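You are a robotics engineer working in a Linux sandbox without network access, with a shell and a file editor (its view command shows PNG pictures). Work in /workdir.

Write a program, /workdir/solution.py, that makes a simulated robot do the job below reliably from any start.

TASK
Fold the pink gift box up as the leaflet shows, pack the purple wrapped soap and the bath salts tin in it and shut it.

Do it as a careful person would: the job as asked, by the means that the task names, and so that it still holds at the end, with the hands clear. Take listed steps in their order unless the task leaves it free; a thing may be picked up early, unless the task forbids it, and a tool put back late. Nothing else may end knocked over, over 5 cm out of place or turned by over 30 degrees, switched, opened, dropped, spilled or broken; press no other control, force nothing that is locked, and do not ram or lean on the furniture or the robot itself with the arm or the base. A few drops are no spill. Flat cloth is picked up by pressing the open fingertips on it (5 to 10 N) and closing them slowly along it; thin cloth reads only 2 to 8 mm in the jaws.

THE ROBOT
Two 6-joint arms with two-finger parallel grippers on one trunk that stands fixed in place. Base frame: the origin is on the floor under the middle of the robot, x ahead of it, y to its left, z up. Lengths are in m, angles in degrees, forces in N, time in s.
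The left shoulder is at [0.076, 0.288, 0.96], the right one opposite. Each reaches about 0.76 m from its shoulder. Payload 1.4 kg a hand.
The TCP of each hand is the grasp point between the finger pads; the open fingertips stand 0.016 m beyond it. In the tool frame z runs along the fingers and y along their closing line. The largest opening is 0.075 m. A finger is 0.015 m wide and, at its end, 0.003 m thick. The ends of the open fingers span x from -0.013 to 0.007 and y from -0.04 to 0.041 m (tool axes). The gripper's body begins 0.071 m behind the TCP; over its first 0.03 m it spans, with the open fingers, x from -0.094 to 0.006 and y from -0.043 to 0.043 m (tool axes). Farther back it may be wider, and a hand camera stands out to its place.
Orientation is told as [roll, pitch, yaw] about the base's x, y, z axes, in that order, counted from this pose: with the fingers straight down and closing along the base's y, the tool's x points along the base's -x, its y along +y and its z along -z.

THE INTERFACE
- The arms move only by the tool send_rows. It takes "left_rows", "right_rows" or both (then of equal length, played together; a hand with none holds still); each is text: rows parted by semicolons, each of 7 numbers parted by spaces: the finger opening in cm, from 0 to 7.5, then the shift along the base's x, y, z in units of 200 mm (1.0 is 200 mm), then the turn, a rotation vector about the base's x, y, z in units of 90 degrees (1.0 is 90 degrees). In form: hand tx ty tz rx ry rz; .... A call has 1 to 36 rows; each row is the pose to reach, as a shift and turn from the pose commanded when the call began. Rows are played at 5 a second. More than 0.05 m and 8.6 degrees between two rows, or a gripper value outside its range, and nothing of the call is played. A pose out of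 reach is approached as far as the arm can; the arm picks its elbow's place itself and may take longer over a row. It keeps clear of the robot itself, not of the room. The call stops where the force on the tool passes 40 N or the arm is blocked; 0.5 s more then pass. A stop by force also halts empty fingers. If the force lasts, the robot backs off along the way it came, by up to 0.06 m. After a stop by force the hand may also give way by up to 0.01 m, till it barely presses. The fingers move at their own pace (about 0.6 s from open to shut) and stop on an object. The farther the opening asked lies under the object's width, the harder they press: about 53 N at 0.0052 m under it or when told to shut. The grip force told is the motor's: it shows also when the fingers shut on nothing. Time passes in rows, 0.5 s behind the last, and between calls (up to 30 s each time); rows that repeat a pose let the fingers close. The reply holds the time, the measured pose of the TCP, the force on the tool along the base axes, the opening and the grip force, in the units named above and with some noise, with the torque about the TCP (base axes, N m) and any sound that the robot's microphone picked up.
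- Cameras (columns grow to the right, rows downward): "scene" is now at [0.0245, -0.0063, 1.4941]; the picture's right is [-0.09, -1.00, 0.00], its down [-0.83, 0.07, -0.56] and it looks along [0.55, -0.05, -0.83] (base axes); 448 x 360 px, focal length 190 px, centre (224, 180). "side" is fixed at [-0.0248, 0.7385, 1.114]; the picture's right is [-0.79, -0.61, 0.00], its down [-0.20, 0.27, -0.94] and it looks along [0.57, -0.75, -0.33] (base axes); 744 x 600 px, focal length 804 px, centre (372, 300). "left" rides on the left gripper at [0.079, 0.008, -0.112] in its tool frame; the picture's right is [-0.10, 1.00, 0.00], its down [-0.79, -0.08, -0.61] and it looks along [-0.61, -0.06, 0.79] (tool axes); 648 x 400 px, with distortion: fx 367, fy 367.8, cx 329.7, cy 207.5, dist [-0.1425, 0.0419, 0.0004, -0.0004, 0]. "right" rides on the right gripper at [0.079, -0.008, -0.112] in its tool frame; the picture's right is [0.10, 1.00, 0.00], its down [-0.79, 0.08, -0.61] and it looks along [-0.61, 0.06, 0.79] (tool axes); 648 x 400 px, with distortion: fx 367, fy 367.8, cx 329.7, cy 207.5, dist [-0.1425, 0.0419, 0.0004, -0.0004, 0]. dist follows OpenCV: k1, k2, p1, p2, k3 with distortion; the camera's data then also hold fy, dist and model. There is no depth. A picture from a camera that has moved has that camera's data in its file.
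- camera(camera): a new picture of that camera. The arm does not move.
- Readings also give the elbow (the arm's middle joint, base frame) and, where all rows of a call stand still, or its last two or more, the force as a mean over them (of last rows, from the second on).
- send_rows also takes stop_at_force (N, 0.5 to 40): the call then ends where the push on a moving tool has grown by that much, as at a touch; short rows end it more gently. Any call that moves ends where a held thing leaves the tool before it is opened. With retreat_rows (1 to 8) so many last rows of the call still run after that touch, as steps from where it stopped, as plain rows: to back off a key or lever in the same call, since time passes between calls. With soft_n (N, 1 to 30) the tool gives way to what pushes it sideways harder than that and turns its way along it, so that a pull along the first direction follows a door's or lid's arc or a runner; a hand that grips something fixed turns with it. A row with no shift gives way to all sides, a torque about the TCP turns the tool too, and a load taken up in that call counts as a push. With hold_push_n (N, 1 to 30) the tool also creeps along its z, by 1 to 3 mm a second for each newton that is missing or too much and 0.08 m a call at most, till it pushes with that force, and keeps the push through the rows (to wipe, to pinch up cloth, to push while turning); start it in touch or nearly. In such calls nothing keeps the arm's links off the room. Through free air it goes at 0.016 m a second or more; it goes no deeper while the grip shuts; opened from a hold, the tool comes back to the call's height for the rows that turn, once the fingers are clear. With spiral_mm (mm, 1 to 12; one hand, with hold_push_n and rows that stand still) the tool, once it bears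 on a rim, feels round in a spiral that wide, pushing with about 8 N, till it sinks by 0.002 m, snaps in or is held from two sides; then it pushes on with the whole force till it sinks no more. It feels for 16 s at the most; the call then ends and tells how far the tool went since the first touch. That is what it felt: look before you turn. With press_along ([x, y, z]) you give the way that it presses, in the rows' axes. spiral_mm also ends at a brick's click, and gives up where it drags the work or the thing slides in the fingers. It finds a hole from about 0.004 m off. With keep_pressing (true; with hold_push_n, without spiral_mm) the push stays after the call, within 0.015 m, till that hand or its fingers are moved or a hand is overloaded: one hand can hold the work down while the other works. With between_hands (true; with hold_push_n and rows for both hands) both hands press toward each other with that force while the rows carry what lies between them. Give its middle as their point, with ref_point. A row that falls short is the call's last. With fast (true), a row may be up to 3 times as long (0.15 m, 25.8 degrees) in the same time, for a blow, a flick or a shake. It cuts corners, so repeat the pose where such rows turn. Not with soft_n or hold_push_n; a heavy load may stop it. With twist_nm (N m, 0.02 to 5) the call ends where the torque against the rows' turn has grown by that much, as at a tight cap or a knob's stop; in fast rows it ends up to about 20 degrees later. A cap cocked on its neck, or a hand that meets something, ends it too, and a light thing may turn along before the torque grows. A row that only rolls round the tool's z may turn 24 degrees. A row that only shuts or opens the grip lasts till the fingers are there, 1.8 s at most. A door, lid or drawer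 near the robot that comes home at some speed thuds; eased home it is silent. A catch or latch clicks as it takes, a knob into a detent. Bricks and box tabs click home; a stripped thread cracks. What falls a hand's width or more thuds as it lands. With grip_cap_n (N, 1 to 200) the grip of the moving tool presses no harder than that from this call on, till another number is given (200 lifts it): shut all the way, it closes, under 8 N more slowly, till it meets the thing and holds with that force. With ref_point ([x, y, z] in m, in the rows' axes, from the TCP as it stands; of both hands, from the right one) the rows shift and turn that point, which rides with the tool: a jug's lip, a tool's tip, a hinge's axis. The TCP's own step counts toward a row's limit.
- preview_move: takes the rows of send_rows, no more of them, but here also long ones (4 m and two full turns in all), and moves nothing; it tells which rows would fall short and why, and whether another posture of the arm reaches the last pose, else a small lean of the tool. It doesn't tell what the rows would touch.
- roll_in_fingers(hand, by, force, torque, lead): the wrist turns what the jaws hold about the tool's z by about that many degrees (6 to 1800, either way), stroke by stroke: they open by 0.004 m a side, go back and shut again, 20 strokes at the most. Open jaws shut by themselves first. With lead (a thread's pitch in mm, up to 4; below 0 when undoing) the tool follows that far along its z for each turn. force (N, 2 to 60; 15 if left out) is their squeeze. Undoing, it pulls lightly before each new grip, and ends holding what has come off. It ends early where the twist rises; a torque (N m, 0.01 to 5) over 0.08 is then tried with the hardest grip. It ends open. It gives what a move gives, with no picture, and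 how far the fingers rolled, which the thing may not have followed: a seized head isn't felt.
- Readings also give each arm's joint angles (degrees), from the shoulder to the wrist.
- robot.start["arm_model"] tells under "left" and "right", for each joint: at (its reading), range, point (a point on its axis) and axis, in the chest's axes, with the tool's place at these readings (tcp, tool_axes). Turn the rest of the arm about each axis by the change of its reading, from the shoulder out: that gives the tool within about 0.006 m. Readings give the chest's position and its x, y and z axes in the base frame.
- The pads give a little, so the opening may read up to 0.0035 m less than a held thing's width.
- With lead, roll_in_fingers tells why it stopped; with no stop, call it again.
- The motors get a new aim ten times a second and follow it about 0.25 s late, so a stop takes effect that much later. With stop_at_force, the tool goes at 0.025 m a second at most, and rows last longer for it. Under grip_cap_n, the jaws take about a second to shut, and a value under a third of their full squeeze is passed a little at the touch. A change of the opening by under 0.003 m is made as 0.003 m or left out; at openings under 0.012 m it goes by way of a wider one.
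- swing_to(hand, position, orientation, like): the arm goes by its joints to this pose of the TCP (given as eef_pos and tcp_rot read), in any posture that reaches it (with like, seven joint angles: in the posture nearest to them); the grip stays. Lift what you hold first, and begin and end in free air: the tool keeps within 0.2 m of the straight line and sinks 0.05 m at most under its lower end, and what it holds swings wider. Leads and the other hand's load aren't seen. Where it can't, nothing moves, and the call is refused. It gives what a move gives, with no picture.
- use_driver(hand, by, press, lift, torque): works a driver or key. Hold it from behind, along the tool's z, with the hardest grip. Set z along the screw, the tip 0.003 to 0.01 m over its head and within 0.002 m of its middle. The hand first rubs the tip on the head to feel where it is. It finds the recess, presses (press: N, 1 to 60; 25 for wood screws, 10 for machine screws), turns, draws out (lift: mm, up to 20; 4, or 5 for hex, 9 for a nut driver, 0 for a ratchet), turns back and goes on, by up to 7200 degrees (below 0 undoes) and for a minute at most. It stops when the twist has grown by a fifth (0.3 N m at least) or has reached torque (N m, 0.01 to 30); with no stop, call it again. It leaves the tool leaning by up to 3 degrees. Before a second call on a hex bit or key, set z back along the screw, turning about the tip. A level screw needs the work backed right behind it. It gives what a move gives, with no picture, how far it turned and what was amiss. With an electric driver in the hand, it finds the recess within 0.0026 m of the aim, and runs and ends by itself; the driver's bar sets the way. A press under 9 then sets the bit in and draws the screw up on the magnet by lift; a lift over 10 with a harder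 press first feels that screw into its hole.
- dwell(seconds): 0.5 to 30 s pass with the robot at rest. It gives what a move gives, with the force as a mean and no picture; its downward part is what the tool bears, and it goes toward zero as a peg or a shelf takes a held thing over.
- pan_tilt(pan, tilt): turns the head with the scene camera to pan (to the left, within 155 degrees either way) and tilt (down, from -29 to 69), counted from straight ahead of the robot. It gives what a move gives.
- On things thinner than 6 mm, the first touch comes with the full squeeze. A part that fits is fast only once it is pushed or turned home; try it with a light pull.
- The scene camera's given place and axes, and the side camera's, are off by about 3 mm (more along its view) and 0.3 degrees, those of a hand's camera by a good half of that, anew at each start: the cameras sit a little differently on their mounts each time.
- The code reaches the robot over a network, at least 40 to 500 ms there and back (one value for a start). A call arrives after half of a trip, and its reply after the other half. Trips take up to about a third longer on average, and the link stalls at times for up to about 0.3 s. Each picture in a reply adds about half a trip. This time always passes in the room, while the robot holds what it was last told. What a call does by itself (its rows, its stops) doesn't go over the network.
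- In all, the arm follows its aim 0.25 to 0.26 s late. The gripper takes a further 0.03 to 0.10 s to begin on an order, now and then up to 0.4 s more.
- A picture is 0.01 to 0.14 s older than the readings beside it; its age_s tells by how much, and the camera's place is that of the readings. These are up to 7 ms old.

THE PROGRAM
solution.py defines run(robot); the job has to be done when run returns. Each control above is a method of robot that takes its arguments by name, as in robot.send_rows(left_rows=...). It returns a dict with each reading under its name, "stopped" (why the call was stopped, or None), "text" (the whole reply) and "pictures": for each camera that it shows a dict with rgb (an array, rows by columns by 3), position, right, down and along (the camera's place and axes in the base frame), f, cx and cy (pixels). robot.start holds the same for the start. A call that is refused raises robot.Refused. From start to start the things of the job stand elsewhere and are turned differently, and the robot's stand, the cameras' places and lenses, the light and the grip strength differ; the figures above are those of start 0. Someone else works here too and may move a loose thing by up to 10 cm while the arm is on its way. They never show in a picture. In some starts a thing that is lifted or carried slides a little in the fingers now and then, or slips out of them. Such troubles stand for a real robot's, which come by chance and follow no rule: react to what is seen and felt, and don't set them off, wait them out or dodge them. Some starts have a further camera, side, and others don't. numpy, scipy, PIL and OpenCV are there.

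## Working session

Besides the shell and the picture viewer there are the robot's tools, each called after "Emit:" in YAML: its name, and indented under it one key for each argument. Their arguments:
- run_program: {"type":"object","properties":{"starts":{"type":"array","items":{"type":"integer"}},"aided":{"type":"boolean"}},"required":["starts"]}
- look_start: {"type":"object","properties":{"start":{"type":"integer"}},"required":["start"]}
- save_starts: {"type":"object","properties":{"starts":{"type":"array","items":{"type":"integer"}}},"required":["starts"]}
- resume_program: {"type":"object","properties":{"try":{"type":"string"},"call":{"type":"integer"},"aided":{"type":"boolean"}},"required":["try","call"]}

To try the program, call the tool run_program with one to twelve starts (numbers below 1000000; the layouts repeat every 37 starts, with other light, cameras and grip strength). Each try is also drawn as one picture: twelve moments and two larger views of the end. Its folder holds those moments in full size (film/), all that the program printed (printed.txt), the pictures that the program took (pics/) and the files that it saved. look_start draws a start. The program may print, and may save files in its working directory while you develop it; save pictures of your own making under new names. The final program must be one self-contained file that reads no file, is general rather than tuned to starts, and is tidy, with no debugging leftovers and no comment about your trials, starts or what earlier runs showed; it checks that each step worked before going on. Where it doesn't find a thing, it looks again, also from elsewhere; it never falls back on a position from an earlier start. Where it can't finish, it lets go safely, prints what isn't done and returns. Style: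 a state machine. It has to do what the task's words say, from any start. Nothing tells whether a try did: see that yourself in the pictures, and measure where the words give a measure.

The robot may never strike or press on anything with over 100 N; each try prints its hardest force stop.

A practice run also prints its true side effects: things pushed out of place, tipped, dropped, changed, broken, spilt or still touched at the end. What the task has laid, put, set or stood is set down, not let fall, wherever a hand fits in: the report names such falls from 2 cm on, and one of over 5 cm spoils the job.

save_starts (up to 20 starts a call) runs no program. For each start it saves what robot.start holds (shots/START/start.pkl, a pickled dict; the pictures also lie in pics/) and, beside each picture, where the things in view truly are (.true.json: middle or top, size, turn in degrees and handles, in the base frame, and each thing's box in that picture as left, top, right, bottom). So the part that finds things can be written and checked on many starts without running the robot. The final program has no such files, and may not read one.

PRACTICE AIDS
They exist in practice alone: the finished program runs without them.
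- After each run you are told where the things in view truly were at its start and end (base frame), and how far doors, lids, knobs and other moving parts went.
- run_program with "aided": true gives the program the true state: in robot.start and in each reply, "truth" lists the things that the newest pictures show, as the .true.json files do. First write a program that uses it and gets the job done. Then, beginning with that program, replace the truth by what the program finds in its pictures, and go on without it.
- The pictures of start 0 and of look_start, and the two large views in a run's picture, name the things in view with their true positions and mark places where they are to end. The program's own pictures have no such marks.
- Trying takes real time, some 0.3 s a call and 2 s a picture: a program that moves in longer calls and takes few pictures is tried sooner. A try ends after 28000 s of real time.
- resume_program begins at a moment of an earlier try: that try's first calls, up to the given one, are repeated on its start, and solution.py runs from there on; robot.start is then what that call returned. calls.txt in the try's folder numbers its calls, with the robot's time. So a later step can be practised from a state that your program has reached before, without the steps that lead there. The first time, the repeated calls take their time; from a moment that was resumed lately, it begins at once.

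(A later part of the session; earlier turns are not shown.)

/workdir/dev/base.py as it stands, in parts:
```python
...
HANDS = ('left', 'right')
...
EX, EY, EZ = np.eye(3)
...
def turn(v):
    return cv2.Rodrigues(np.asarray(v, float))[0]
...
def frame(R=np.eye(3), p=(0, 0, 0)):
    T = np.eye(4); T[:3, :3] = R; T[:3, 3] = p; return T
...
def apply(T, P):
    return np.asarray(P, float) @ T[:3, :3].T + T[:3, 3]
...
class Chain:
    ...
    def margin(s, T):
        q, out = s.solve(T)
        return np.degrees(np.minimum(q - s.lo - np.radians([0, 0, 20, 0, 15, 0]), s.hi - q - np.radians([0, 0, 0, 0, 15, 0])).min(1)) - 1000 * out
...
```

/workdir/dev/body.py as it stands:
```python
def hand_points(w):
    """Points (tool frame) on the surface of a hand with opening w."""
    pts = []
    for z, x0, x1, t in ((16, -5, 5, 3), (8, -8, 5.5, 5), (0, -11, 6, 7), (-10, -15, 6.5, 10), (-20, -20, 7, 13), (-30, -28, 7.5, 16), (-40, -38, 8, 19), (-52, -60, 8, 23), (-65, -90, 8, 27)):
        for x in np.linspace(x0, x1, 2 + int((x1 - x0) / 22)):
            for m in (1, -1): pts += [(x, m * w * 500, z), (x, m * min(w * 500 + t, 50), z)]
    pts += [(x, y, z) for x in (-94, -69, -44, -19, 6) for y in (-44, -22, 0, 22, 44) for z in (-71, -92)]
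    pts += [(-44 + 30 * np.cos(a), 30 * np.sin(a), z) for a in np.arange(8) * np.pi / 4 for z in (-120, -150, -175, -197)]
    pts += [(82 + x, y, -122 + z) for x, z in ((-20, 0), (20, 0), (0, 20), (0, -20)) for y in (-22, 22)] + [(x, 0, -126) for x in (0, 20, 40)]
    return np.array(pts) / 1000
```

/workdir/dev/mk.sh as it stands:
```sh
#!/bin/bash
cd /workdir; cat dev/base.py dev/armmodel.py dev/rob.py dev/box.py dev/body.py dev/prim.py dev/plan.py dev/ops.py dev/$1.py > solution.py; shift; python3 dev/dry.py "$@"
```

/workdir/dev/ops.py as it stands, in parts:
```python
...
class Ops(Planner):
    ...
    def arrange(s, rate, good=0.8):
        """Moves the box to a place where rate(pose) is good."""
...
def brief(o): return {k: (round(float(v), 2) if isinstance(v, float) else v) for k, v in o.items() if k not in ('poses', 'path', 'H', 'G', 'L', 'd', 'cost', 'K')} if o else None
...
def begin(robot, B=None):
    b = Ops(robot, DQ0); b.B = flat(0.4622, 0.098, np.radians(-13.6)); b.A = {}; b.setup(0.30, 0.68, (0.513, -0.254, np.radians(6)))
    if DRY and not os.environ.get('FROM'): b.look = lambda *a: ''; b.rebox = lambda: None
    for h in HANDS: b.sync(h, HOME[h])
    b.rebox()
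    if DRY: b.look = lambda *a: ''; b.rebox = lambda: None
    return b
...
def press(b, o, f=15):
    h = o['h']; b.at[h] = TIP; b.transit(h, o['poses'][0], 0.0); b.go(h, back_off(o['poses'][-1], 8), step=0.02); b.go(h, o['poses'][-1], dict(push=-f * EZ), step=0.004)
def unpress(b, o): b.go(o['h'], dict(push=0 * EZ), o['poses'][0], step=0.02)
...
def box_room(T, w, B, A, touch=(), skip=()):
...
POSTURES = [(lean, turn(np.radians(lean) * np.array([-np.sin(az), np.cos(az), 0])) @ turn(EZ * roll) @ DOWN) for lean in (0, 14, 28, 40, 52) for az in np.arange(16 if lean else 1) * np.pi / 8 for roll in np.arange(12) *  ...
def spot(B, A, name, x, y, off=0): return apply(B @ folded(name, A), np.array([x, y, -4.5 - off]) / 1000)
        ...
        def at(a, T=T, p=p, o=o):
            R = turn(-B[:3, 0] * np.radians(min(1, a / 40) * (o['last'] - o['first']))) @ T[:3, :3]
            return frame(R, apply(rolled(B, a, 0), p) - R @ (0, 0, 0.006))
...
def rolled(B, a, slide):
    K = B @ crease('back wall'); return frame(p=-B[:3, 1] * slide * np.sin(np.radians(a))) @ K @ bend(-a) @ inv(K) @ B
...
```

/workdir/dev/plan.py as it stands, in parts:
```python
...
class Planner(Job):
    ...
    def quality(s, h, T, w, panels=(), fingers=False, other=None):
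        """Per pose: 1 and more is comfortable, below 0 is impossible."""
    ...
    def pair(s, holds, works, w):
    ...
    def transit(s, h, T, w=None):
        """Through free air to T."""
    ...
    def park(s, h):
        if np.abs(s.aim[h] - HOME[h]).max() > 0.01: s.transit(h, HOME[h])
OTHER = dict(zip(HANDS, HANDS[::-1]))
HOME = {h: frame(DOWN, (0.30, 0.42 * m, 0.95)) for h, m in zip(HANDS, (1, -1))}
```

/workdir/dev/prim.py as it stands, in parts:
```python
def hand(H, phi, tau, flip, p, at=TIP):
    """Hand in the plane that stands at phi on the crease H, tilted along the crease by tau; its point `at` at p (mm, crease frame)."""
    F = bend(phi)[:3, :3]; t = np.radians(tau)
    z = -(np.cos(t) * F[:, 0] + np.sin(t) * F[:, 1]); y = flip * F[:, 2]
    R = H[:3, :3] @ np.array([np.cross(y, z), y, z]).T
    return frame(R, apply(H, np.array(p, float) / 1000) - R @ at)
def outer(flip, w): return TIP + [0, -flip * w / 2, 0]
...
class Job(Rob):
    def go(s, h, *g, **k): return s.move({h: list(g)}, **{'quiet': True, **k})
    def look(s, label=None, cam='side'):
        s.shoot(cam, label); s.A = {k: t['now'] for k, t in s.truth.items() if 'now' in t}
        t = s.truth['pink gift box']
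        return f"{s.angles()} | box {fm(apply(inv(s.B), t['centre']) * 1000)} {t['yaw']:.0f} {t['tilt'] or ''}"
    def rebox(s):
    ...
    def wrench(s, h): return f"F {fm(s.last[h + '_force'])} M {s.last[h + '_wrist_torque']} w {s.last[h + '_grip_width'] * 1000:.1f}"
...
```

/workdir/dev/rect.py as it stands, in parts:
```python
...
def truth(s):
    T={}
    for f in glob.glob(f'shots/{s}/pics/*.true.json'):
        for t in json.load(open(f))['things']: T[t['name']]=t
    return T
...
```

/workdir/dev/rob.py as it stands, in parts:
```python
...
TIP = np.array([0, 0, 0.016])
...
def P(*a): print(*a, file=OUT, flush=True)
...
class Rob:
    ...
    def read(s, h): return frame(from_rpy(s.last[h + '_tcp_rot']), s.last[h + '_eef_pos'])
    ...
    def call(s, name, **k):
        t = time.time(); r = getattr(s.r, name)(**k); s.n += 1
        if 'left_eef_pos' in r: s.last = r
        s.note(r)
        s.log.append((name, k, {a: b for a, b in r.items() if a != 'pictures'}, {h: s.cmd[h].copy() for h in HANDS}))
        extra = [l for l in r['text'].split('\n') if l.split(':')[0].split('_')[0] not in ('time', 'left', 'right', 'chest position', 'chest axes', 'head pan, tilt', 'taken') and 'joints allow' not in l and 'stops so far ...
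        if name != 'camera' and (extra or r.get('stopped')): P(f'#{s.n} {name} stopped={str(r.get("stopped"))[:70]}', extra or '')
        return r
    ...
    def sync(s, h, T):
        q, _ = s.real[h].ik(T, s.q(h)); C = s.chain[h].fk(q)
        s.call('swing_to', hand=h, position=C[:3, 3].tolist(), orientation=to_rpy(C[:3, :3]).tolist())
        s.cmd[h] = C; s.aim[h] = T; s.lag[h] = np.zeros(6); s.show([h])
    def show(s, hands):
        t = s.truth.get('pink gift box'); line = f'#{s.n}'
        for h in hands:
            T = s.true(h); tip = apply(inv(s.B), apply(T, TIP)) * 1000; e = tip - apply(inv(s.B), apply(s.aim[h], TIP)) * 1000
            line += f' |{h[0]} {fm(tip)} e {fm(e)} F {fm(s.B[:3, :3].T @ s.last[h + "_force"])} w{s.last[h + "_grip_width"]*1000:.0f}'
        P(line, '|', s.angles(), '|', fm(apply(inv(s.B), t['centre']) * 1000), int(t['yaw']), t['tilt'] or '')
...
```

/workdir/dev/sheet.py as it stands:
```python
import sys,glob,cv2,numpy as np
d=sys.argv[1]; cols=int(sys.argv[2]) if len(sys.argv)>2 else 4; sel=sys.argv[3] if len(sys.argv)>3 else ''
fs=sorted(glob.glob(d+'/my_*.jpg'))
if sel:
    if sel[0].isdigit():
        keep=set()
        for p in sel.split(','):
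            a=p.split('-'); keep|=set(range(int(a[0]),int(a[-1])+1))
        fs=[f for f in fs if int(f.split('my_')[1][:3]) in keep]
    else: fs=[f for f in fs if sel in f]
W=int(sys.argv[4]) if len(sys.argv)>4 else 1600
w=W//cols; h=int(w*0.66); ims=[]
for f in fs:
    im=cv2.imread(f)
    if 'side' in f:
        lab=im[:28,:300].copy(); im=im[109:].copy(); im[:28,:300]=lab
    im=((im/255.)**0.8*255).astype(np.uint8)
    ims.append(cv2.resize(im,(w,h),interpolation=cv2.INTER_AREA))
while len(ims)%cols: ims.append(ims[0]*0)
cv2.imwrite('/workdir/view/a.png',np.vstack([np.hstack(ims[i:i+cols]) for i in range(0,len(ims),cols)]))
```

View /workdir/view/a.png

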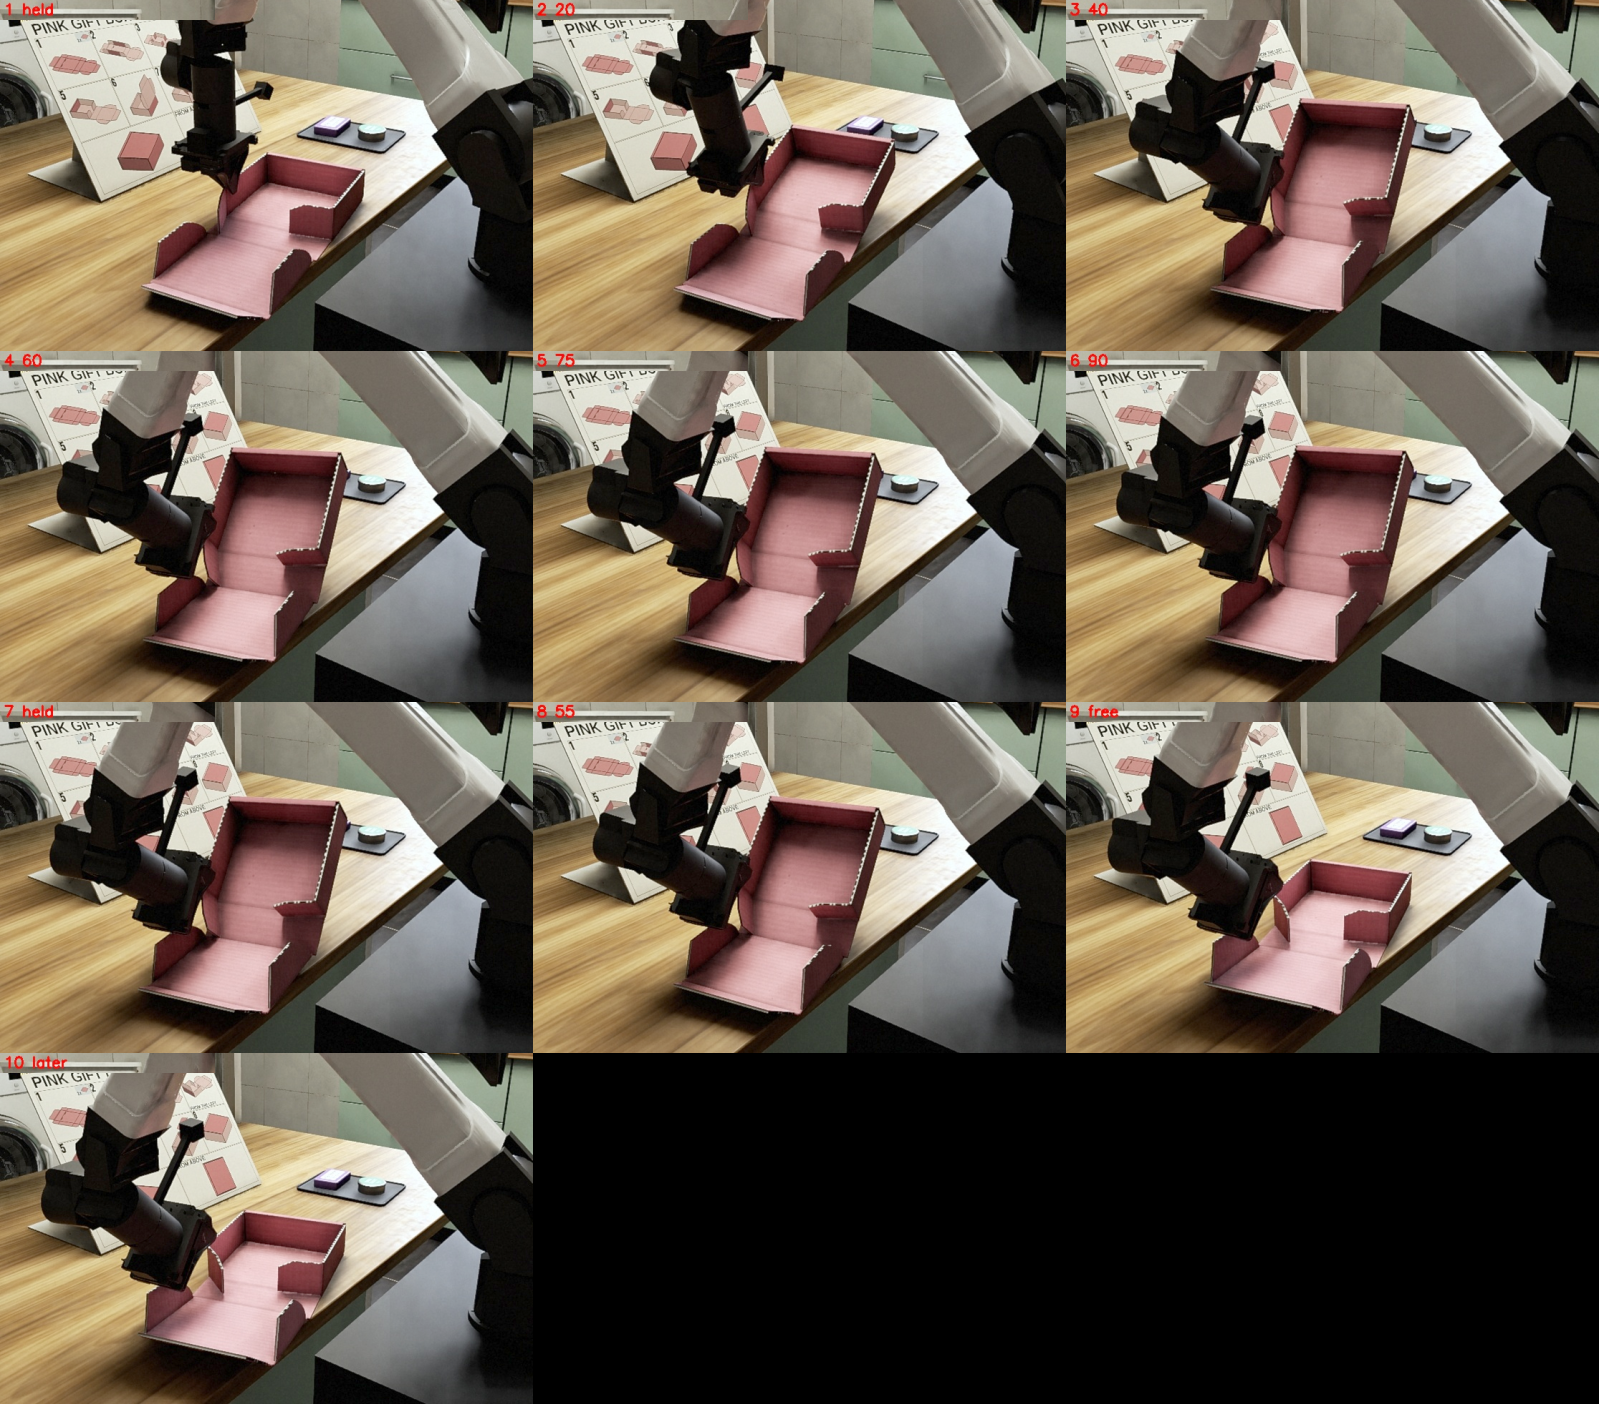

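```bash
cd /workdir; cat >> dev/ops.py <<'EOF'
def touches(b, keys, touch, hands=HANDS, spins=None, skip=()):
    """keys: (box pose, angles, tip). spins: per key rotation vector of the hand."""
    out = []; lean = np.array([p[0] for p in POSTURES]); R0 = np.array([p[1] for p in POSTURES])
    for h in hands:
        for spin in spins or [np.zeros((len(keys), 3))]:
            T = np.tile(np.eye(4), (len(keys), len(R0), 1, 1))
            for i, (B, A, p) in enumerate(keys): T[i, :, :3, :3] = turn(spin[i]) @ R0; T[i, :, :3, 3] = p - T[i, :, :3, :3] @ TIP
            room = np.min([b.real[h].margin(t) for t in T], 0) / 10; ok = np.flatnonzero(room > 0)
            for i, (B, A, p) in enumerate(keys):
                if len(ok): room[ok] = np.minimum(room[ok], b.quality(h, T[i, ok], 0.0)); ok = ok[room[ok] > 0]
                if len(ok): room[ok] = np.minimum(room[ok], box_room(T[i, ok], 0.0, B, {**b.A, **A}, touch, skip)); ok = ok[room[ok] > 0]
            out += [dict(h=h, poses=list(T[:, j]), lean=lean[j], room=room[j], score=min(room[j], 1) + 0.05 * min(room[j], 3) - lean[j] / 300) for j in ok]
    return sorted(out, key=lambda o: -o['score']) or [dict(h='left', room=-1, score=-9)]
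def roll_plan(b, B):
    aa = np.linspace(0, 90, 7); key = lambda a, off=0: (rolled(B, a, 0), {'back wall': a}, spot(rolled(B, a, 0), b.A, 'front wall', 0, -71.5 - 36, off))
    ws = touches(b, [key(0, 25)] + [key(a) for a in aa], ('front wall', 'wall top'), spins=[np.outer(np.r_[0, aa], -B[:3, 0]) * np.radians(0.4)])
    if ws[0]['room'] < 0.3: return -9, None, None
    p = apply(B, (0, 0.2, 0.0015)); hs = touches(b, [(B, {}, p + EZ * 0.07), (rolled(B, 90, 0), {'back wall': 90}, p)], ('lid',), hands=[OTHER[ws[0]['h']]])
    return b.pair(hs, ws, 0.0)
EOF
cat > dev/e37.py <<'EOF'
def work(robot):
    b = begin(robot)
    b.arrange(lambda B: roll_plan(b, B)[0], 1.4); sc, a, o = roll_plan(b, b.B); P('==', sc, brief(a), brief(o)); g, h = a['h'], o['h']
    b.park(h); press(b, a, 15); b.at[h] = TIP
    b.transit(h, o['poses'][0], 0.0); aa = np.linspace(0, 90, 7)
    for T, al in zip(o['poses'][1:], aa):
        b.go(h, dict(T=T, push=rolled(b.B, al, 0)[:3, 1] * (3 + 5 * al / 90)), hold=1, step=0.01); b.show([h]); P(al, b.look(str(al)), b.wrench(h))
    b.call('dwell', seconds=15); P('held', b.look('held'))
    b.go(h, *[dict(T=T, push=0 * EZ) for T in o['poses'][-2:3:-1]], step=0.01); P(b.look('back'))
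    b.go(h, frame(p=-rolled(b.B, 45, 0)[:3, 1] * 0.03) @ b.aim[h]); unpress(b, a); P('free', b.look('free')); b.call('dwell', seconds=5); P(b.look('later'), b.truth['pink gift box'])
EOF
time FROM=045_start0:578 dev/mk.sh e37
```

```text
== arrange 1.59 [0.41 0.1 ] 27.0 {'name': 'right side', 'h': 'left', 'flip': -1, 'tau': 0, 'y': 0, 'room': 2.26, 'score': 1.11}
== 1.5860253040477792 {'h': 'left', 'lean': np.int64(0), 'room': 1.33, 'score': 1.07} {'h': 'right', 'lean': np.int64(52), 'room': 0.66, 'score': 0.52}
rows 170
real	0m4.277s
user	0m3.968s
sys	0m0.268s
```

Emit:
resume_program:
  try: "045_start0"
  call: 578
  aided: true

```text
start 0: the program crashed; ended at 1056 s after 4 calls; force stops 0; side effects: none; picture: runs/048_start0/film.png
truly, at the start (base frame, m): pink gift box middle [0.462, 0.098, 0.721], turned -14.0 degrees; purple wrapped soap middle [0.556, -0.25, 0.734], turned -80.0 degrees; pink gift box inside top [0.463, 0.1, 0.723], turned -14.0 degrees; bath salts tin middle [0.47, -0.258, 0.734], turned -84.0 degrees; pink gift box left side middle [0.358, 0.124, 0.721], turned to -0.0 degrees (shut 90.0, open 0.0); pink gift box left front ear middle [0.335, 0.029, 0.721], turned to -0.0 degrees (shut 90.0, open 0.0); pink gift box front wall middle [0.439, 0.004, 0.721], turned to -0.0 degrees (shut 90.0, open 0.0); pink gift box left back ear middle [0.381, 0.218, 0.721], turned to 0.0 degrees (shut 90.0, open 0.0); pink gift box wall top middle [0.432, -0.024, 0.721], turned to -0.0 degrees (shut 90.0, open 0.0); pink gift box inner wall middle [0.426, -0.052, 0.721], turned to -0.0 degrees (shut 90.0, open 0.0); pink gift box back wall middle [0.485, 0.193, 0.721], turned to -0.0 degrees (shut 90.0, open 0.0);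 pink gift box right side middle [0.566, 0.073, 0.721], turned to -0.0 degrees (shut 90.0, open 0.0); pink gift box right front ear middle [0.543, -0.021, 0.721], turned to -0.0 degrees (shut 90.0, open 0.0); pink gift box left lid wing middle [0.414, 0.308, 0.721], turned to 0.0 degrees (shut 90.0, open 0.0); pink gift box lid middle [0.507, 0.282, 0.721], turned to 0.0 degrees (shut 90.0, open 0.0); pink gift box right back ear middle [0.589, 0.167, 0.721], turned to 0.0 degrees (shut 90.0, open 0.0)
truly, at the end (base frame, m): pink gift box middle [0.415, 0.09, 0.722], turned 12.0 degrees; purple wrapped soap middle [0.556, -0.25, 0.734], turned -80.0 degrees; pink gift box inside top [0.414, 0.091, 0.723], turned 12.0 degrees; bath salts tin middle [0.47, -0.258, 0.734], turned -84.0 degrees; pink gift box lid flap middle [0.359, 0.358, 0.732], turned to 31.3 degrees (shut 90.0, open 0.0); pink gift box left lid wing middle [0.302, 0.263, 0.741], turned to 95.6 degrees (shut 90.0, open 0.0); pink gift box lid middle [0.376, 0.275, 0.721], turned to 0.0 degrees (shut 90.0, open 0.0); pink gift box right lid wing middle [0.452, 0.294, 0.741], turned to 88.6 degrees (shut 90.0, open 0.0); pink gift box left back ear middle [0.347, 0.15, 0.747], turned to 80.2 degrees (shut 90.0, open 0.0); pink gift box back wall middle [0.395, 0.185, 0.722], turned to -0.0 degrees (shut 90.0, open 0.0); pink gift box right back ear middle [0.453, 0.177, 0.747], turned to 71.2 degrees (shut 90.0, open 0.0); black soap tray middle [0.513, -0.254, 0.724], turned -84.0 degrees; pink gift box left side middle [0.334, 0.073, 0.747], turned to 89.2 degrees (shut 90.0, open 0.0); pink gift box right side middle [0.495, 0.106, 0.747], turned to 89.2 degrees (shut 90.0, open 0.0)
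truly, parts that move: pink gift box left side turns from 90 (shut) to 0 (open) degrees: -0 at the start, -0 to 89.2 on the way, 89.2 at the end; pink gift box left front ear turns from 90 (shut) to 0 (open) degrees: -0 at the start, -0 to -0 on the way, -0 at the end; pink gift box front wall turns from 90 (shut) to 0 (open) degrees: -0 at the start, -0 to -0 on the way, -0 at the end; pink gift box left back ear turns from 90 (shut) to 0 (open) degrees: 0 at the start, 0 to 80.2 on the way, 80.2 at the end; pink gift box wall top turns from 90 (shut) to 0 (open) degrees: -0 at the start, -0 to 90.3 on the way, 90.3 at the end; pink gift box inner wall turns from 90 (shut) to 0 (open) degrees: -0 at the start, -0 to 88.9 on the way, 88.9 at the end; pink gift box back wall turns from 90 (shut) to 0 (open) degrees: -0 at the start, -0 to -0 on the way, -0 at the end; pink gift box right side turns from 90 (shut) to 0 (open) degrees: -0 at the start, -0 to 89.2 on the way, 89.2 at the end
Traceback (most recent call last):
  File "solution.py", line 634, in run
    try: work(robot)
         ~~~~^^^^^^^
  File "solution.py", line 760, in work
    b.arrange(lambda B: roll_plan(b, B)[0], 1.4); sc, a, o = roll_plan(b, b.B); P('==', sc, brief(a), brief(o)); g, h = a['h'], o['h']
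                                                                                                                        ~^^^^^
TypeError: 'NoneType' object is not subscriptable
```

```bash
cd /workdir; d=$(ls -d runs/* | tail -1); echo $d; cat $d/out.txt | tail -n +4 | cut -c1-220; python3 dev/sheet.py $d 3
```

```text
runs/048_start0
== -9 None NoneTraceback (most recent call last):
  File "/workdir/dev/sheet.py", line 20, in <module>
    cv2.imwrite('/workdir/view/a.png',np.vstack([np.hstack(ims[i:i+cols]) for i in range(0,len(ims),cols)]))
                                      ~~~~~~~~~^^^^^^^^^^^^^^^^^^^^^^^^^^^^^^^^^^^^^^^^^^^^^^^^^^^^^^^^^^^^
    return _nx.concatenate(arrs, 0, dtype=dtype, casting=casting)
           ~~~~~~~~~~~~~~~^^^^^^^^^^^^^^^^^^^^^^^^^^^^^^^^^^^^^^^
ValueError: need at least one array to concatenate
```

View /workdir/view/a.png

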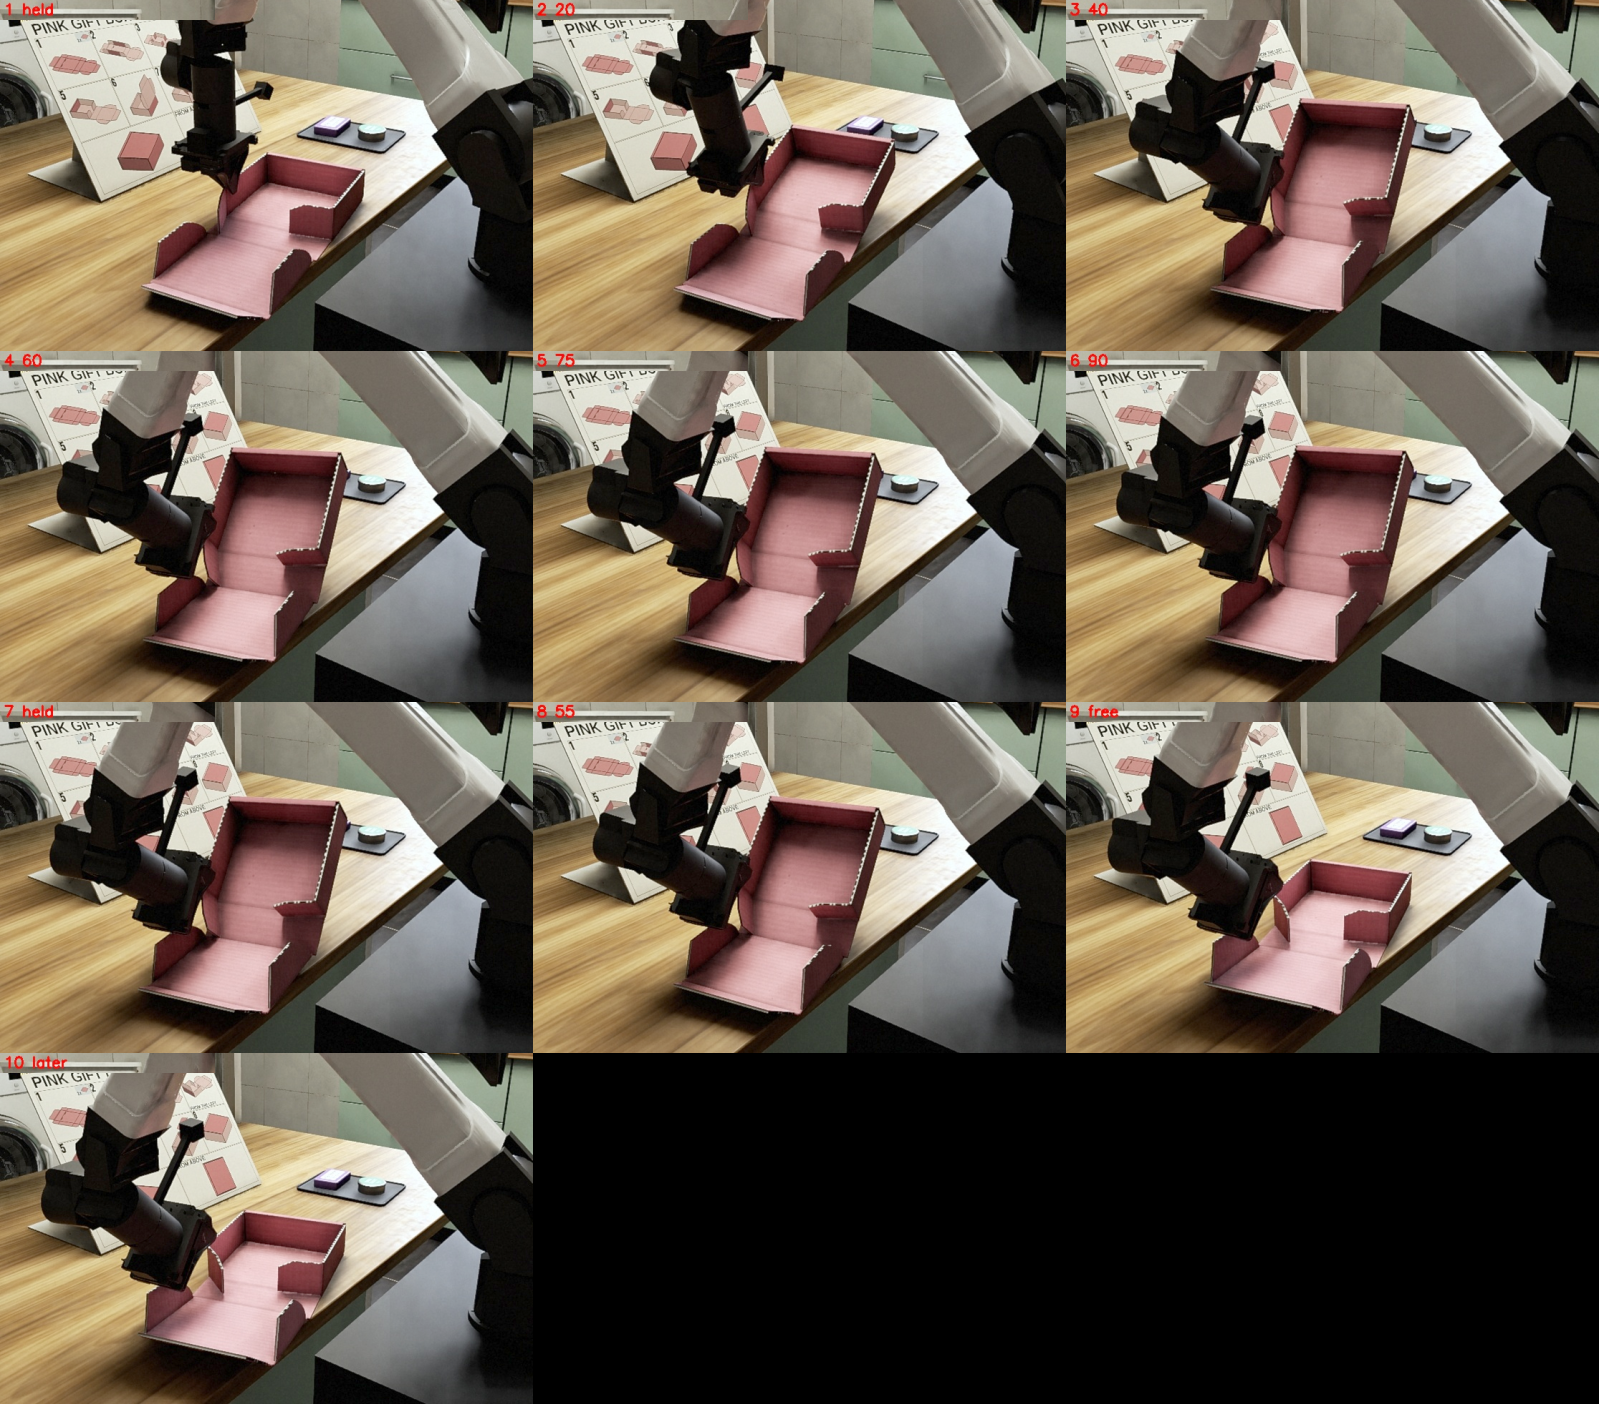

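```bash
cd /workdir; python3 - <<'EOF'
s=open('dev/ops.py').read()
s=s.replace("    for h in HANDS: b.sync(h, HOME[h])\n    b.rebox()","    for k in ('left front ear', 'right front ear', 'inner wall', 'wall top'): b.truth.setdefault(k, dict(now=90))\n    for h in HANDS: b.sync(h, HOME[h])\n    b.rebox()")
open('dev/ops.py','w').write(s)
EOF
FROM=045_start0:578 dev/mk.sh e37; head -3 runs/048_start0/out.txt
```

```text
== arrange 1.59 [0.41 0.1 ] 27.0 {'name': 'right side', 'h': 'left', 'flip': -1, 'tau': 0, 'y': 0, 'room': 2.26, 'score': 1.11}
== 1.5860253040477792 {'h': 'left', 'lean': np.int64(0), 'room': 1.33, 'score': 1.07} {'h': 'right', 'lean': np.int64(52), 'room': 0.66, 'score': 0.52}
rows 170
#1 |l -235,273,207 e -1,-2,-6 F 0,-1,-2 w74 | iw=89 lbe=80 llw=96 ls=89 lf=31 rbe=71 rfe=90 rlw=89 rs=89 wt=90 | -44,-19,0 12 
#2 |r -36,-541,212 e 0,0,0 F 1,0,1 w30 | iw=89 lbe=80 llw=96 ls=89 lf=31 rbe=71 rfe=90 rlw=89 rs=89 wt=90 | -44,-19,0 12 
box [ 0.4147  0.0898 11.674 ] iw=89 lbe=80 llw=96 ls=89 lf=31 rbe=71 rfe=90 rlw=89 rs=89 wt=90
```

Emit:
resume_program:
  try: "045_start0"
  call: 578
  aided: true

```text
start 0: the program crashed; ended at 1056 s after 4 calls; force stops 0; side effects: none; picture: runs/049_start0/film.png
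truly, at the start (base frame, m): pink gift box middle [0.462, 0.098, 0.721], turned -14.0 degrees; purple wrapped soap middle [0.556, -0.25, 0.734], turned -80.0 degrees; pink gift box inside top [0.463, 0.1, 0.723], turned -14.0 degrees; bath salts tin middle [0.47, -0.258, 0.734], turned -84.0 degrees; pink gift box left side middle [0.358, 0.124, 0.721], turned to -0.0 degrees (shut 90.0, open 0.0); pink gift box left front ear middle [0.335, 0.029, 0.721], turned to -0.0 degrees (shut 90.0, open 0.0); pink gift box front wall middle [0.439, 0.004, 0.721], turned to -0.0 degrees (shut 90.0, open 0.0); pink gift box left back ear middle [0.381, 0.218, 0.721], turned to 0.0 degrees (shut 90.0, open 0.0); pink gift box wall top middle [0.432, -0.024, 0.721], turned to -0.0 degrees (shut 90.0, open 0.0); pink gift box inner wall middle [0.426, -0.052, 0.721], turned to -0.0 degrees (shut 90.0, open 0.0); pink gift box back wall middle [0.485, 0.193, 0.721], turned to -0.0 degrees (shut 90.0, open 0.0); pink gift box right side middle [0.566, 0.073, 0.721], turned to -0.0 degrees (shut 90.0, open 0.0); pink gift box right front ear middle [0.543, -0.021, 0.721], turned to -0.0 degrees (shut 90.0, open 0.0); pink gift box left lid wing middle [0.414, 0.308, 0.721], turned to 0.0 degrees (shut 90.0, open 0.0); pink gift box lid middle [0.507, 0.282, 0.721], turned to 0.0 degrees (shut 90.0, open 0.0); pink gift box right back ear middle [0.589, 0.167, 0.721], turned to 0.0 degrees (shut 90.0, open 0.0)
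truly, at the end (base frame, m): pink gift box middle [0.415, 0.09, 0.722], turned 12.0 degrees; purple wrapped soap middle [0.556, -0.25, 0.734], turned -80.0 degrees; pink gift box inside top [0.414, 0.091, 0.723], turned 12.0 degrees; bath salts tin middle [0.47, -0.258, 0.734], turned -84.0 degrees; pink gift box lid flap middle [0.359, 0.358, 0.732], turned to 31.3 degrees (shut 90.0, open 0.0); pink gift box left lid wing middle [0.302, 0.263, 0.741], turned to 95.6 degrees (shut 90.0, open 0.0); pink gift box lid middle [0.376, 0.275, 0.721], turned to 0.0 degrees (shut 90.0, open 0.0); pink gift box right lid wing middle [0.452, 0.294, 0.741], turned to 88.6 degrees (shut 90.0, open 0.0); pink gift box left back ear middle [0.347, 0.15, 0.747], turned to 80.2 degrees (shut 90.0, open 0.0); pink gift box back wall middle [0.395, 0.185, 0.722], turned to -0.0 degrees (shut 90.0, open 0.0); pink gift box right back ear middle [0.453, 0.177, 0.747], turned to 71.2 degrees (shut 90.0, open 0.0); black soap tray middle [0.513, -0.254, 0.724], turned -84.0 degrees; pink gift box left side middle [0.334, 0.073, 0.747], turned to 89.2 degrees (shut 90.0, open 0.0); pink gift box right side middle [0.495, 0.106, 0.747], turned to 89.2 degrees (shut 90.0, open 0.0)
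truly, parts that move: pink gift box left side turns from 90 (shut) to 0 (open) degrees: -0 at the start, -0 to 89.2 on the way, 89.2 at the end; pink gift box left front ear turns from 90 (shut) to 0 (open) degrees: -0 at the start, -0 to -0 on the way, -0 at the end; pink gift box front wall turns from 90 (shut) to 0 (open) degrees: -0 at the start, -0 to -0 on the way, -0 at the end; pink gift box left back ear turns from 90 (shut) to 0 (open) degrees: 0 at the start, 0 to 80.2 on the way, 80.2 at the end; pink gift box wall top turns from 90 (shut) to 0 (open) degrees: -0 at the start, -0 to 90.3 on the way, 90.3 at the end; pink gift box inner wall turns from 90 (shut) to 0 (open) degrees: -0 at the start, -0 to 88.9 on the way, 88.9 at the end; pink gift box back wall turns from 90 (shut) to 0 (open) degrees: -0 at the start, -0 to -0 on the way, -0 at the end; pink gift box right side turns from 90 (shut) to 0 (open) degrees: -0 at the start, -0 to 89.2 on the way, 89.2 at the end
Traceback (most recent call last):
  File "solution.py", line 635, in run
    try: work(robot)
         ~~~~^^^^^^^
  File "solution.py", line 761, in work
    b.arrange(lambda B: roll_plan(b, B)[0], 1.4); sc, a, o = roll_plan(b, b.B); P('==', sc, brief(a), brief(o)); g, h = a['h'], o['h']
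                                                                                                                        ~^^^^^
TypeError: 'NoneType' object is not subscriptable
```

```bash
cd /workdir; d=$(ls -d runs/* | tail -1); echo $d; cat $d/out.txt | tail -n +4 | cut -c1-220; python3 dev/sheet.py $d 4
```

```text
runs/049_start0
== -9 None NoneTraceback (most recent call last):
  File "/workdir/dev/sheet.py", line 20, in <module>
    cv2.imwrite('/workdir/view/a.png',np.vstack([np.hstack(ims[i:i+cols]) for i in range(0,len(ims),cols)]))
                                      ~~~~~~~~~^^^^^^^^^^^^^^^^^^^^^^^^^^^^^^^^^^^^^^^^^^^^^^^^^^^^^^^^^^^^
    return _nx.concatenate(arrs, 0, dtype=dtype, casting=casting)
           ~~~~~~~~~~~~~~~^^^^^^^^^^^^^^^^^^^^^^^^^^^^^^^^^^^^^^^
ValueError: need at least one array to concatenate
```

```bash
cd /workdir; sed -i "s/('left front ear', 'right front ear', 'inner wall', 'wall top'): b.truth/('left front ear', 'right front ear', 'inner wall', 'wall top', 'front wall'): b.truth/" dev/ops.py; FROM=045_start0:578 dev/mk.sh e37
```

```text
== arrange 1.59 [0.41 0.1 ] 27.0 {'name': 'right side', 'h': 'left', 'flip': -1, 'tau': 0, 'y': 0, 'room': 2.26, 'score': 1.11}
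== 1.5860253040477792 {'h': 'left', 'lean': np.int64(0), 'room': 1.33, 'score': 1.07} {'h': 'right', 'lean': np.int64(52), 'room': 0.66, 'score': 0.52}
rows 170
```

Emit:
resume_program:
  try: "045_start0"
  call: 578
  aided: true

```text
start 0: the program ran to its end; ended at 1128 s after 40 calls; force stops 0; side effects: none; picture: runs/050_start0/film.png
truly, at the start (base frame, m): pink gift box middle [0.462, 0.098, 0.721], turned -14.0 degrees; purple wrapped soap middle [0.556, -0.25, 0.734], turned -80.0 degrees; pink gift box inside top [0.463, 0.1, 0.723], turned -14.0 degrees; bath salts tin middle [0.47, -0.258, 0.734], turned -84.0 degrees; pink gift box left side middle [0.358, 0.124, 0.721], turned to -0.0 degrees (shut 90.0, open 0.0); pink gift box left front ear middle [0.335, 0.029, 0.721], turned to -0.0 degrees (shut 90.0, open 0.0); pink gift box front wall middle [0.439, 0.004, 0.721], turned to -0.0 degrees (shut 90.0, open 0.0); pink gift box left back ear middle [0.381, 0.218, 0.721], turned to 0.0 degrees (shut 90.0, open 0.0); pink gift box wall top middle [0.432, -0.024, 0.721], turned to -0.0 degrees (shut 90.0, open 0.0); pink gift box inner wall middle [0.426, -0.052, 0.721], turned to -0.0 degrees (shut 90.0, open 0.0); pink gift box back wall middle [0.485, 0.193, 0.721], turned to -0.0 degrees (shut 90.0, open 0.0); pink gift box right side middle [0.566, 0.073, 0.721], turned to -0.0 degrees (shut 90.0, open 0.0); pink gift box right front ear middle [0.543, -0.021, 0.721], turned to -0.0 degrees (shut 90.0, open 0.0); pink gift box left lid wing middle [0.414, 0.308, 0.721], turned to 0.0 degrees (shut 90.0, open 0.0); pink gift box lid middle [0.507, 0.282, 0.721], turned to 0.0 degrees (shut 90.0, open 0.0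); pink gift box right back ear middle [0.589, 0.167, 0.721], turned to 0.0 degrees (shut 90.0, open 0.0)
truly, at the end (base frame, m): pink gift box middle [0.454, 0.066, 0.767], turned 12.0 degrees; purple wrapped soap middle [0.556, -0.25, 0.734], turned -80.0 degrees; pink gift box inside top [0.453, 0.068, 0.767], turned 12.0 degrees; bath salts tin middle [0.47, -0.258, 0.734], turned -84.0 degrees; pink gift box wall top middle [0.458, 0.047, 0.851], turned to 82.8 degrees (shut 90.0, open 0.0); pink gift box front wall middle [0.462, 0.028, 0.833], turned to 89.5 degrees (shut 90.0, open 0.0); pink gift box inner wall middle [0.46, 0.034, 0.829], turned to 96.3 degrees (shut 90.0, open 0.0); pink gift box lid middle [0.418, 0.235, 0.726], turned to 3.8 degrees (shut 90.0, open 0.0); pink gift box lid flap middle [0.401, 0.317, 0.743], turned to 31.3 degrees (shut 90.0, open 0.0); pink gift box left lid wing middle [0.345, 0.221, 0.745], turned to 95.6 degrees (shut 90.0, open 0.0); pink gift box right lid wing middle [0.494, 0.253, 0.745], turned to 88.4 degrees (shut 90.0, open 0.0); pink gift box back wall middle [0.437, 0.145, 0.721], turned to 39.8 degrees (shut 90.0, open 0.0); pink gift box left side middle [0.37, 0.065, 0.787], turned to 88.8 degrees (shut 90.0, open 0.0); pink gift box right back ear middle [0.492, 0.147, 0.742], turned to 84.8 degrees (shut 90.0, open 0.0); pink gift box left back ear middle [0.387, 0.125, 0.742], turned to 85.1 degrees (shut 90.0, open 0.0); pink gift box right side middle [0.531, 0.099, 0.787], turned to 88.8 degrees (shut 90.0, open 0.0)
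truly, parts that move: pink gift box left side turns from 90 (shut) to 0 (open) degrees: -0 at the start, -0 to 89.3 on the way, 88.8 at the end; pink gift box left front ear turns from 90 (shut) to 0 (open) degrees: -0 at the start, -0 to -0 on the way, -0 at the end; pink gift box front wall turns from 90 (shut) to 0 (open) degrees: -0 at the start, -0 to 90.5 on the way, 89.5 at the end; pink gift box left back ear turns from 90 (shut) to 0 (open) degrees: 0 at the start, 0 to 89.5 on the way, 85.1 at the end; pink gift box wall top turns from 90 (shut) to 0 (open) degrees: -0 at the start, -0 to 90.3 on the way, 82.8 at the end; pink gift box inner wall turns from 90 (shut) to 0 (open) degrees: -0 at the start, -0 to 96.3 on the way, 96.3 at the end; pink gift box back wall turns from 90 (shut) to 0 (open) degrees: -0 at the start, -0 to 88.6 on the way, 39.8 at the end; pink gift box right side turns from 90 (shut) to 0 (open) degrees: -0 at the start, -0 to 89.2 on the way, 88.8 at the end
```

```bash
cd /workdir; d=$(ls -d runs/* | tail -1); echo $d; cat $d/out.txt | tail -n +4 | cut -c1-220; python3 dev/sheet.py $d 4 '' 1400
```

```text
runs/050_start0
== arrange 1.63 [0.455 0.05 ] 12.0 {'name': 'left side', 'h': 'left', 'flip': 1, 'tau': 0, 'y': 0, 'room': 1.12, 'score': 1.06}
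box [ 0.4569  0.0498 11.5897] fw=89 iw=89 lbe=80 lfe=90 llw=96 ls=89 lf=31 rbe=71 rfe=90 rlw=88 rs=89 wt=90
== 1.6324544850983267 {'h': 'left', 'lean': np.int64(0), 'room': 1.33, 'score': 1.07} {'h': 'right', 'lean': np.int64(52), 'room': 0.7, 'score': 0.57}
#18 |r -6,-73,36 e -6,3,0 F -2,-4,2 w0 | fw=90 iw=89 lbe=80 lfe=90 llw=96 ls=89 lf=31 rbe=71 rfe=90 rlw=88 rs=89 wt=90 | 0,0,0 12 1
0.0 fw=90 iw=89 lbe=80 lfe=90 llw=96 ls=89 lf=31 rbe=71 rfe=90 rlw=88 rs=89 wt=90 | box 0,0,0 12 1 F -1,-4,2 M [-0.01, 0.06, 0.05] w 0.0
#20 |r -4,-61,71 e -4,1,-2 F 0,-4,-2 w0 | bw=8 fw=90 iw=89 lbe=80 lfe=90 llw=96 ls=89 lid=5 lf=31 rbe=71 rfe=90 rlw=88 rs=89 wt=90 | 0,2,20 12 13
15.0 bw=8 fw=90 iw=89 lbe=80 lfe=90 llw=96 ls=89 lid=5 lf=31 rbe=71 rfe=90 rlw=88 rs=89 wt=90 | box 0,2,20 12 13 F 1,-4,-2 M [0.06, -0.05, 0.05] w 0.0
#22 |r -5,-46,98 e -5,-8,-8 F 0,-6,1 w0 | bw=10 fw=90 iw=89 lbe=80 lfe=90 llw=96 ls=89 lid=13 lf=31 rbe=71 rfe=90 rlw=88 rs=89 wt=90 | 0,6,38 12 22
30.0 bw=10 fw=90 iw=89 lbe=80 lfe=90 llw=96 ls=89 lid=13 lf=31 rbe=71 rfe=90 rlw=88 rs=89 wt=90 | box 0,6,38 12 22 F 1,-6,1 M [-0.05, -0.06, 0.05] w 0.0
#24 |r -5,-33,115 e -5,-26,-15 F -2,-10,3 w0 | bw=10 fw=90 iw=89 lbe=80 lfe=90 llw=96 ls=89 lid=18 lf=31 rbe=72 rfe=90 rlw=88 rs=89 wt=90 | 0,11,50 12 29
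45.0 bw=10 fw=90 iw=89 lbe=80 lfe=90 llw=96 ls=89 lid=18 lf=31 rbe=72 rfe=90 rlw=88 rs=89 wt=90 | box 0,11,50 12 29 F 0,-10,3 M [-0.07, -0.01, 0.07] w 0.0
#26 |r -5,-16,133 e -5,-45,-13 F -4,-12,8 w0 | bw=11 fw=90 iw=89 lbe=80 lfe=90 llw=96 ls=89 lid=25 lf=31 rbe=72 rfe=90 rlw=88 rs=89 wt=90 | 0,19,64 12 36
60.0 bw=11 fw=90 iw=89 lbe=80 lfe=90 llw=96 ls=89 lid=25 lf=31 rbe=72 rfe=90 rlw=88 rs=89 wt=90 | box 0,19,64 12 36 F -1,-13,8 M [-0.09, 0.02, 0.02] w 0.0
#28 |r -6,-8,140 e -6,-76,-12 F -4,-14,10 w0 | bw=12 fw=90 iw=90 lbe=80 lfe=90 llw=96 ls=89 lid=27 lf=31 rbe=73 rfe=90 rlw=88 rs=89 wt=89 | 0,22,68 12 39
75.0 bw=12 fw=90 iw=90 lbe=80 lfe=90 llw=96 ls=89 lid=27 lf=31 rbe=73 rfe=90 rlw=88 rs=89 wt=89 | box 0,22,68 12 39 F -1,-14,10 M [-0.11, 0.03, 0.03] w 0.0
#30 |r -6,-2,142 e -6,-110,-6 F -5,-15,12 w0 | bw=13 fw=90 iw=91 lbe=80 lfe=90 llw=96 ls=89 lid=28 lf=31 rbe=74 rfe=90 rlw=88 rs=89 wt=88 | 0,24,70 12 41
90.0 bw=13 fw=90 iw=91 lbe=80 lfe=90 llw=96 ls=89 lid=28 lf=31 rbe=74 rfe=90 rlw=88 rs=89 wt=88 | box 0,24,70 12 41 F -1,-16,12 M [-0.15, -0.03, 0.0] w 0.0
held bw=89 fw=90 iw=96 lbe=90 lfe=90 llw=96 ls=89 lf=31 rbe=90 rfe=90 rlw=88 rs=89 wt=83 | box 0,70,72 12 89
bw=44 fw=90 iw=96 lbe=86 lfe=90 llw=96 ls=89 lf=31 rbe=86 rfe=90 rlw=88 rs=89 wt=83 | box 0,22,52 12 46
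free bw=40 fw=90 iw=96 lbe=85 lfe=90 llw=96 ls=89 lid=4 lf=31 rbe=85 rfe=90 rlw=88 rs=89 wt=83 | box 0,16,45 12 40
bw=40 fw=90 iw=96 lbe=85 lfe=90 llw=96 ls=89 lid=4 lf=31 rbe=85 rfe=90 rlw=88 rs=89 wt=83 | box 0,16,45 12 40 {'name': 'pink gift box', 'centre': [0.454, 0.066, 0.767], 'size': [0.163, 0.143, 0.003], 'yaw': 12.0, 'tilt':
```

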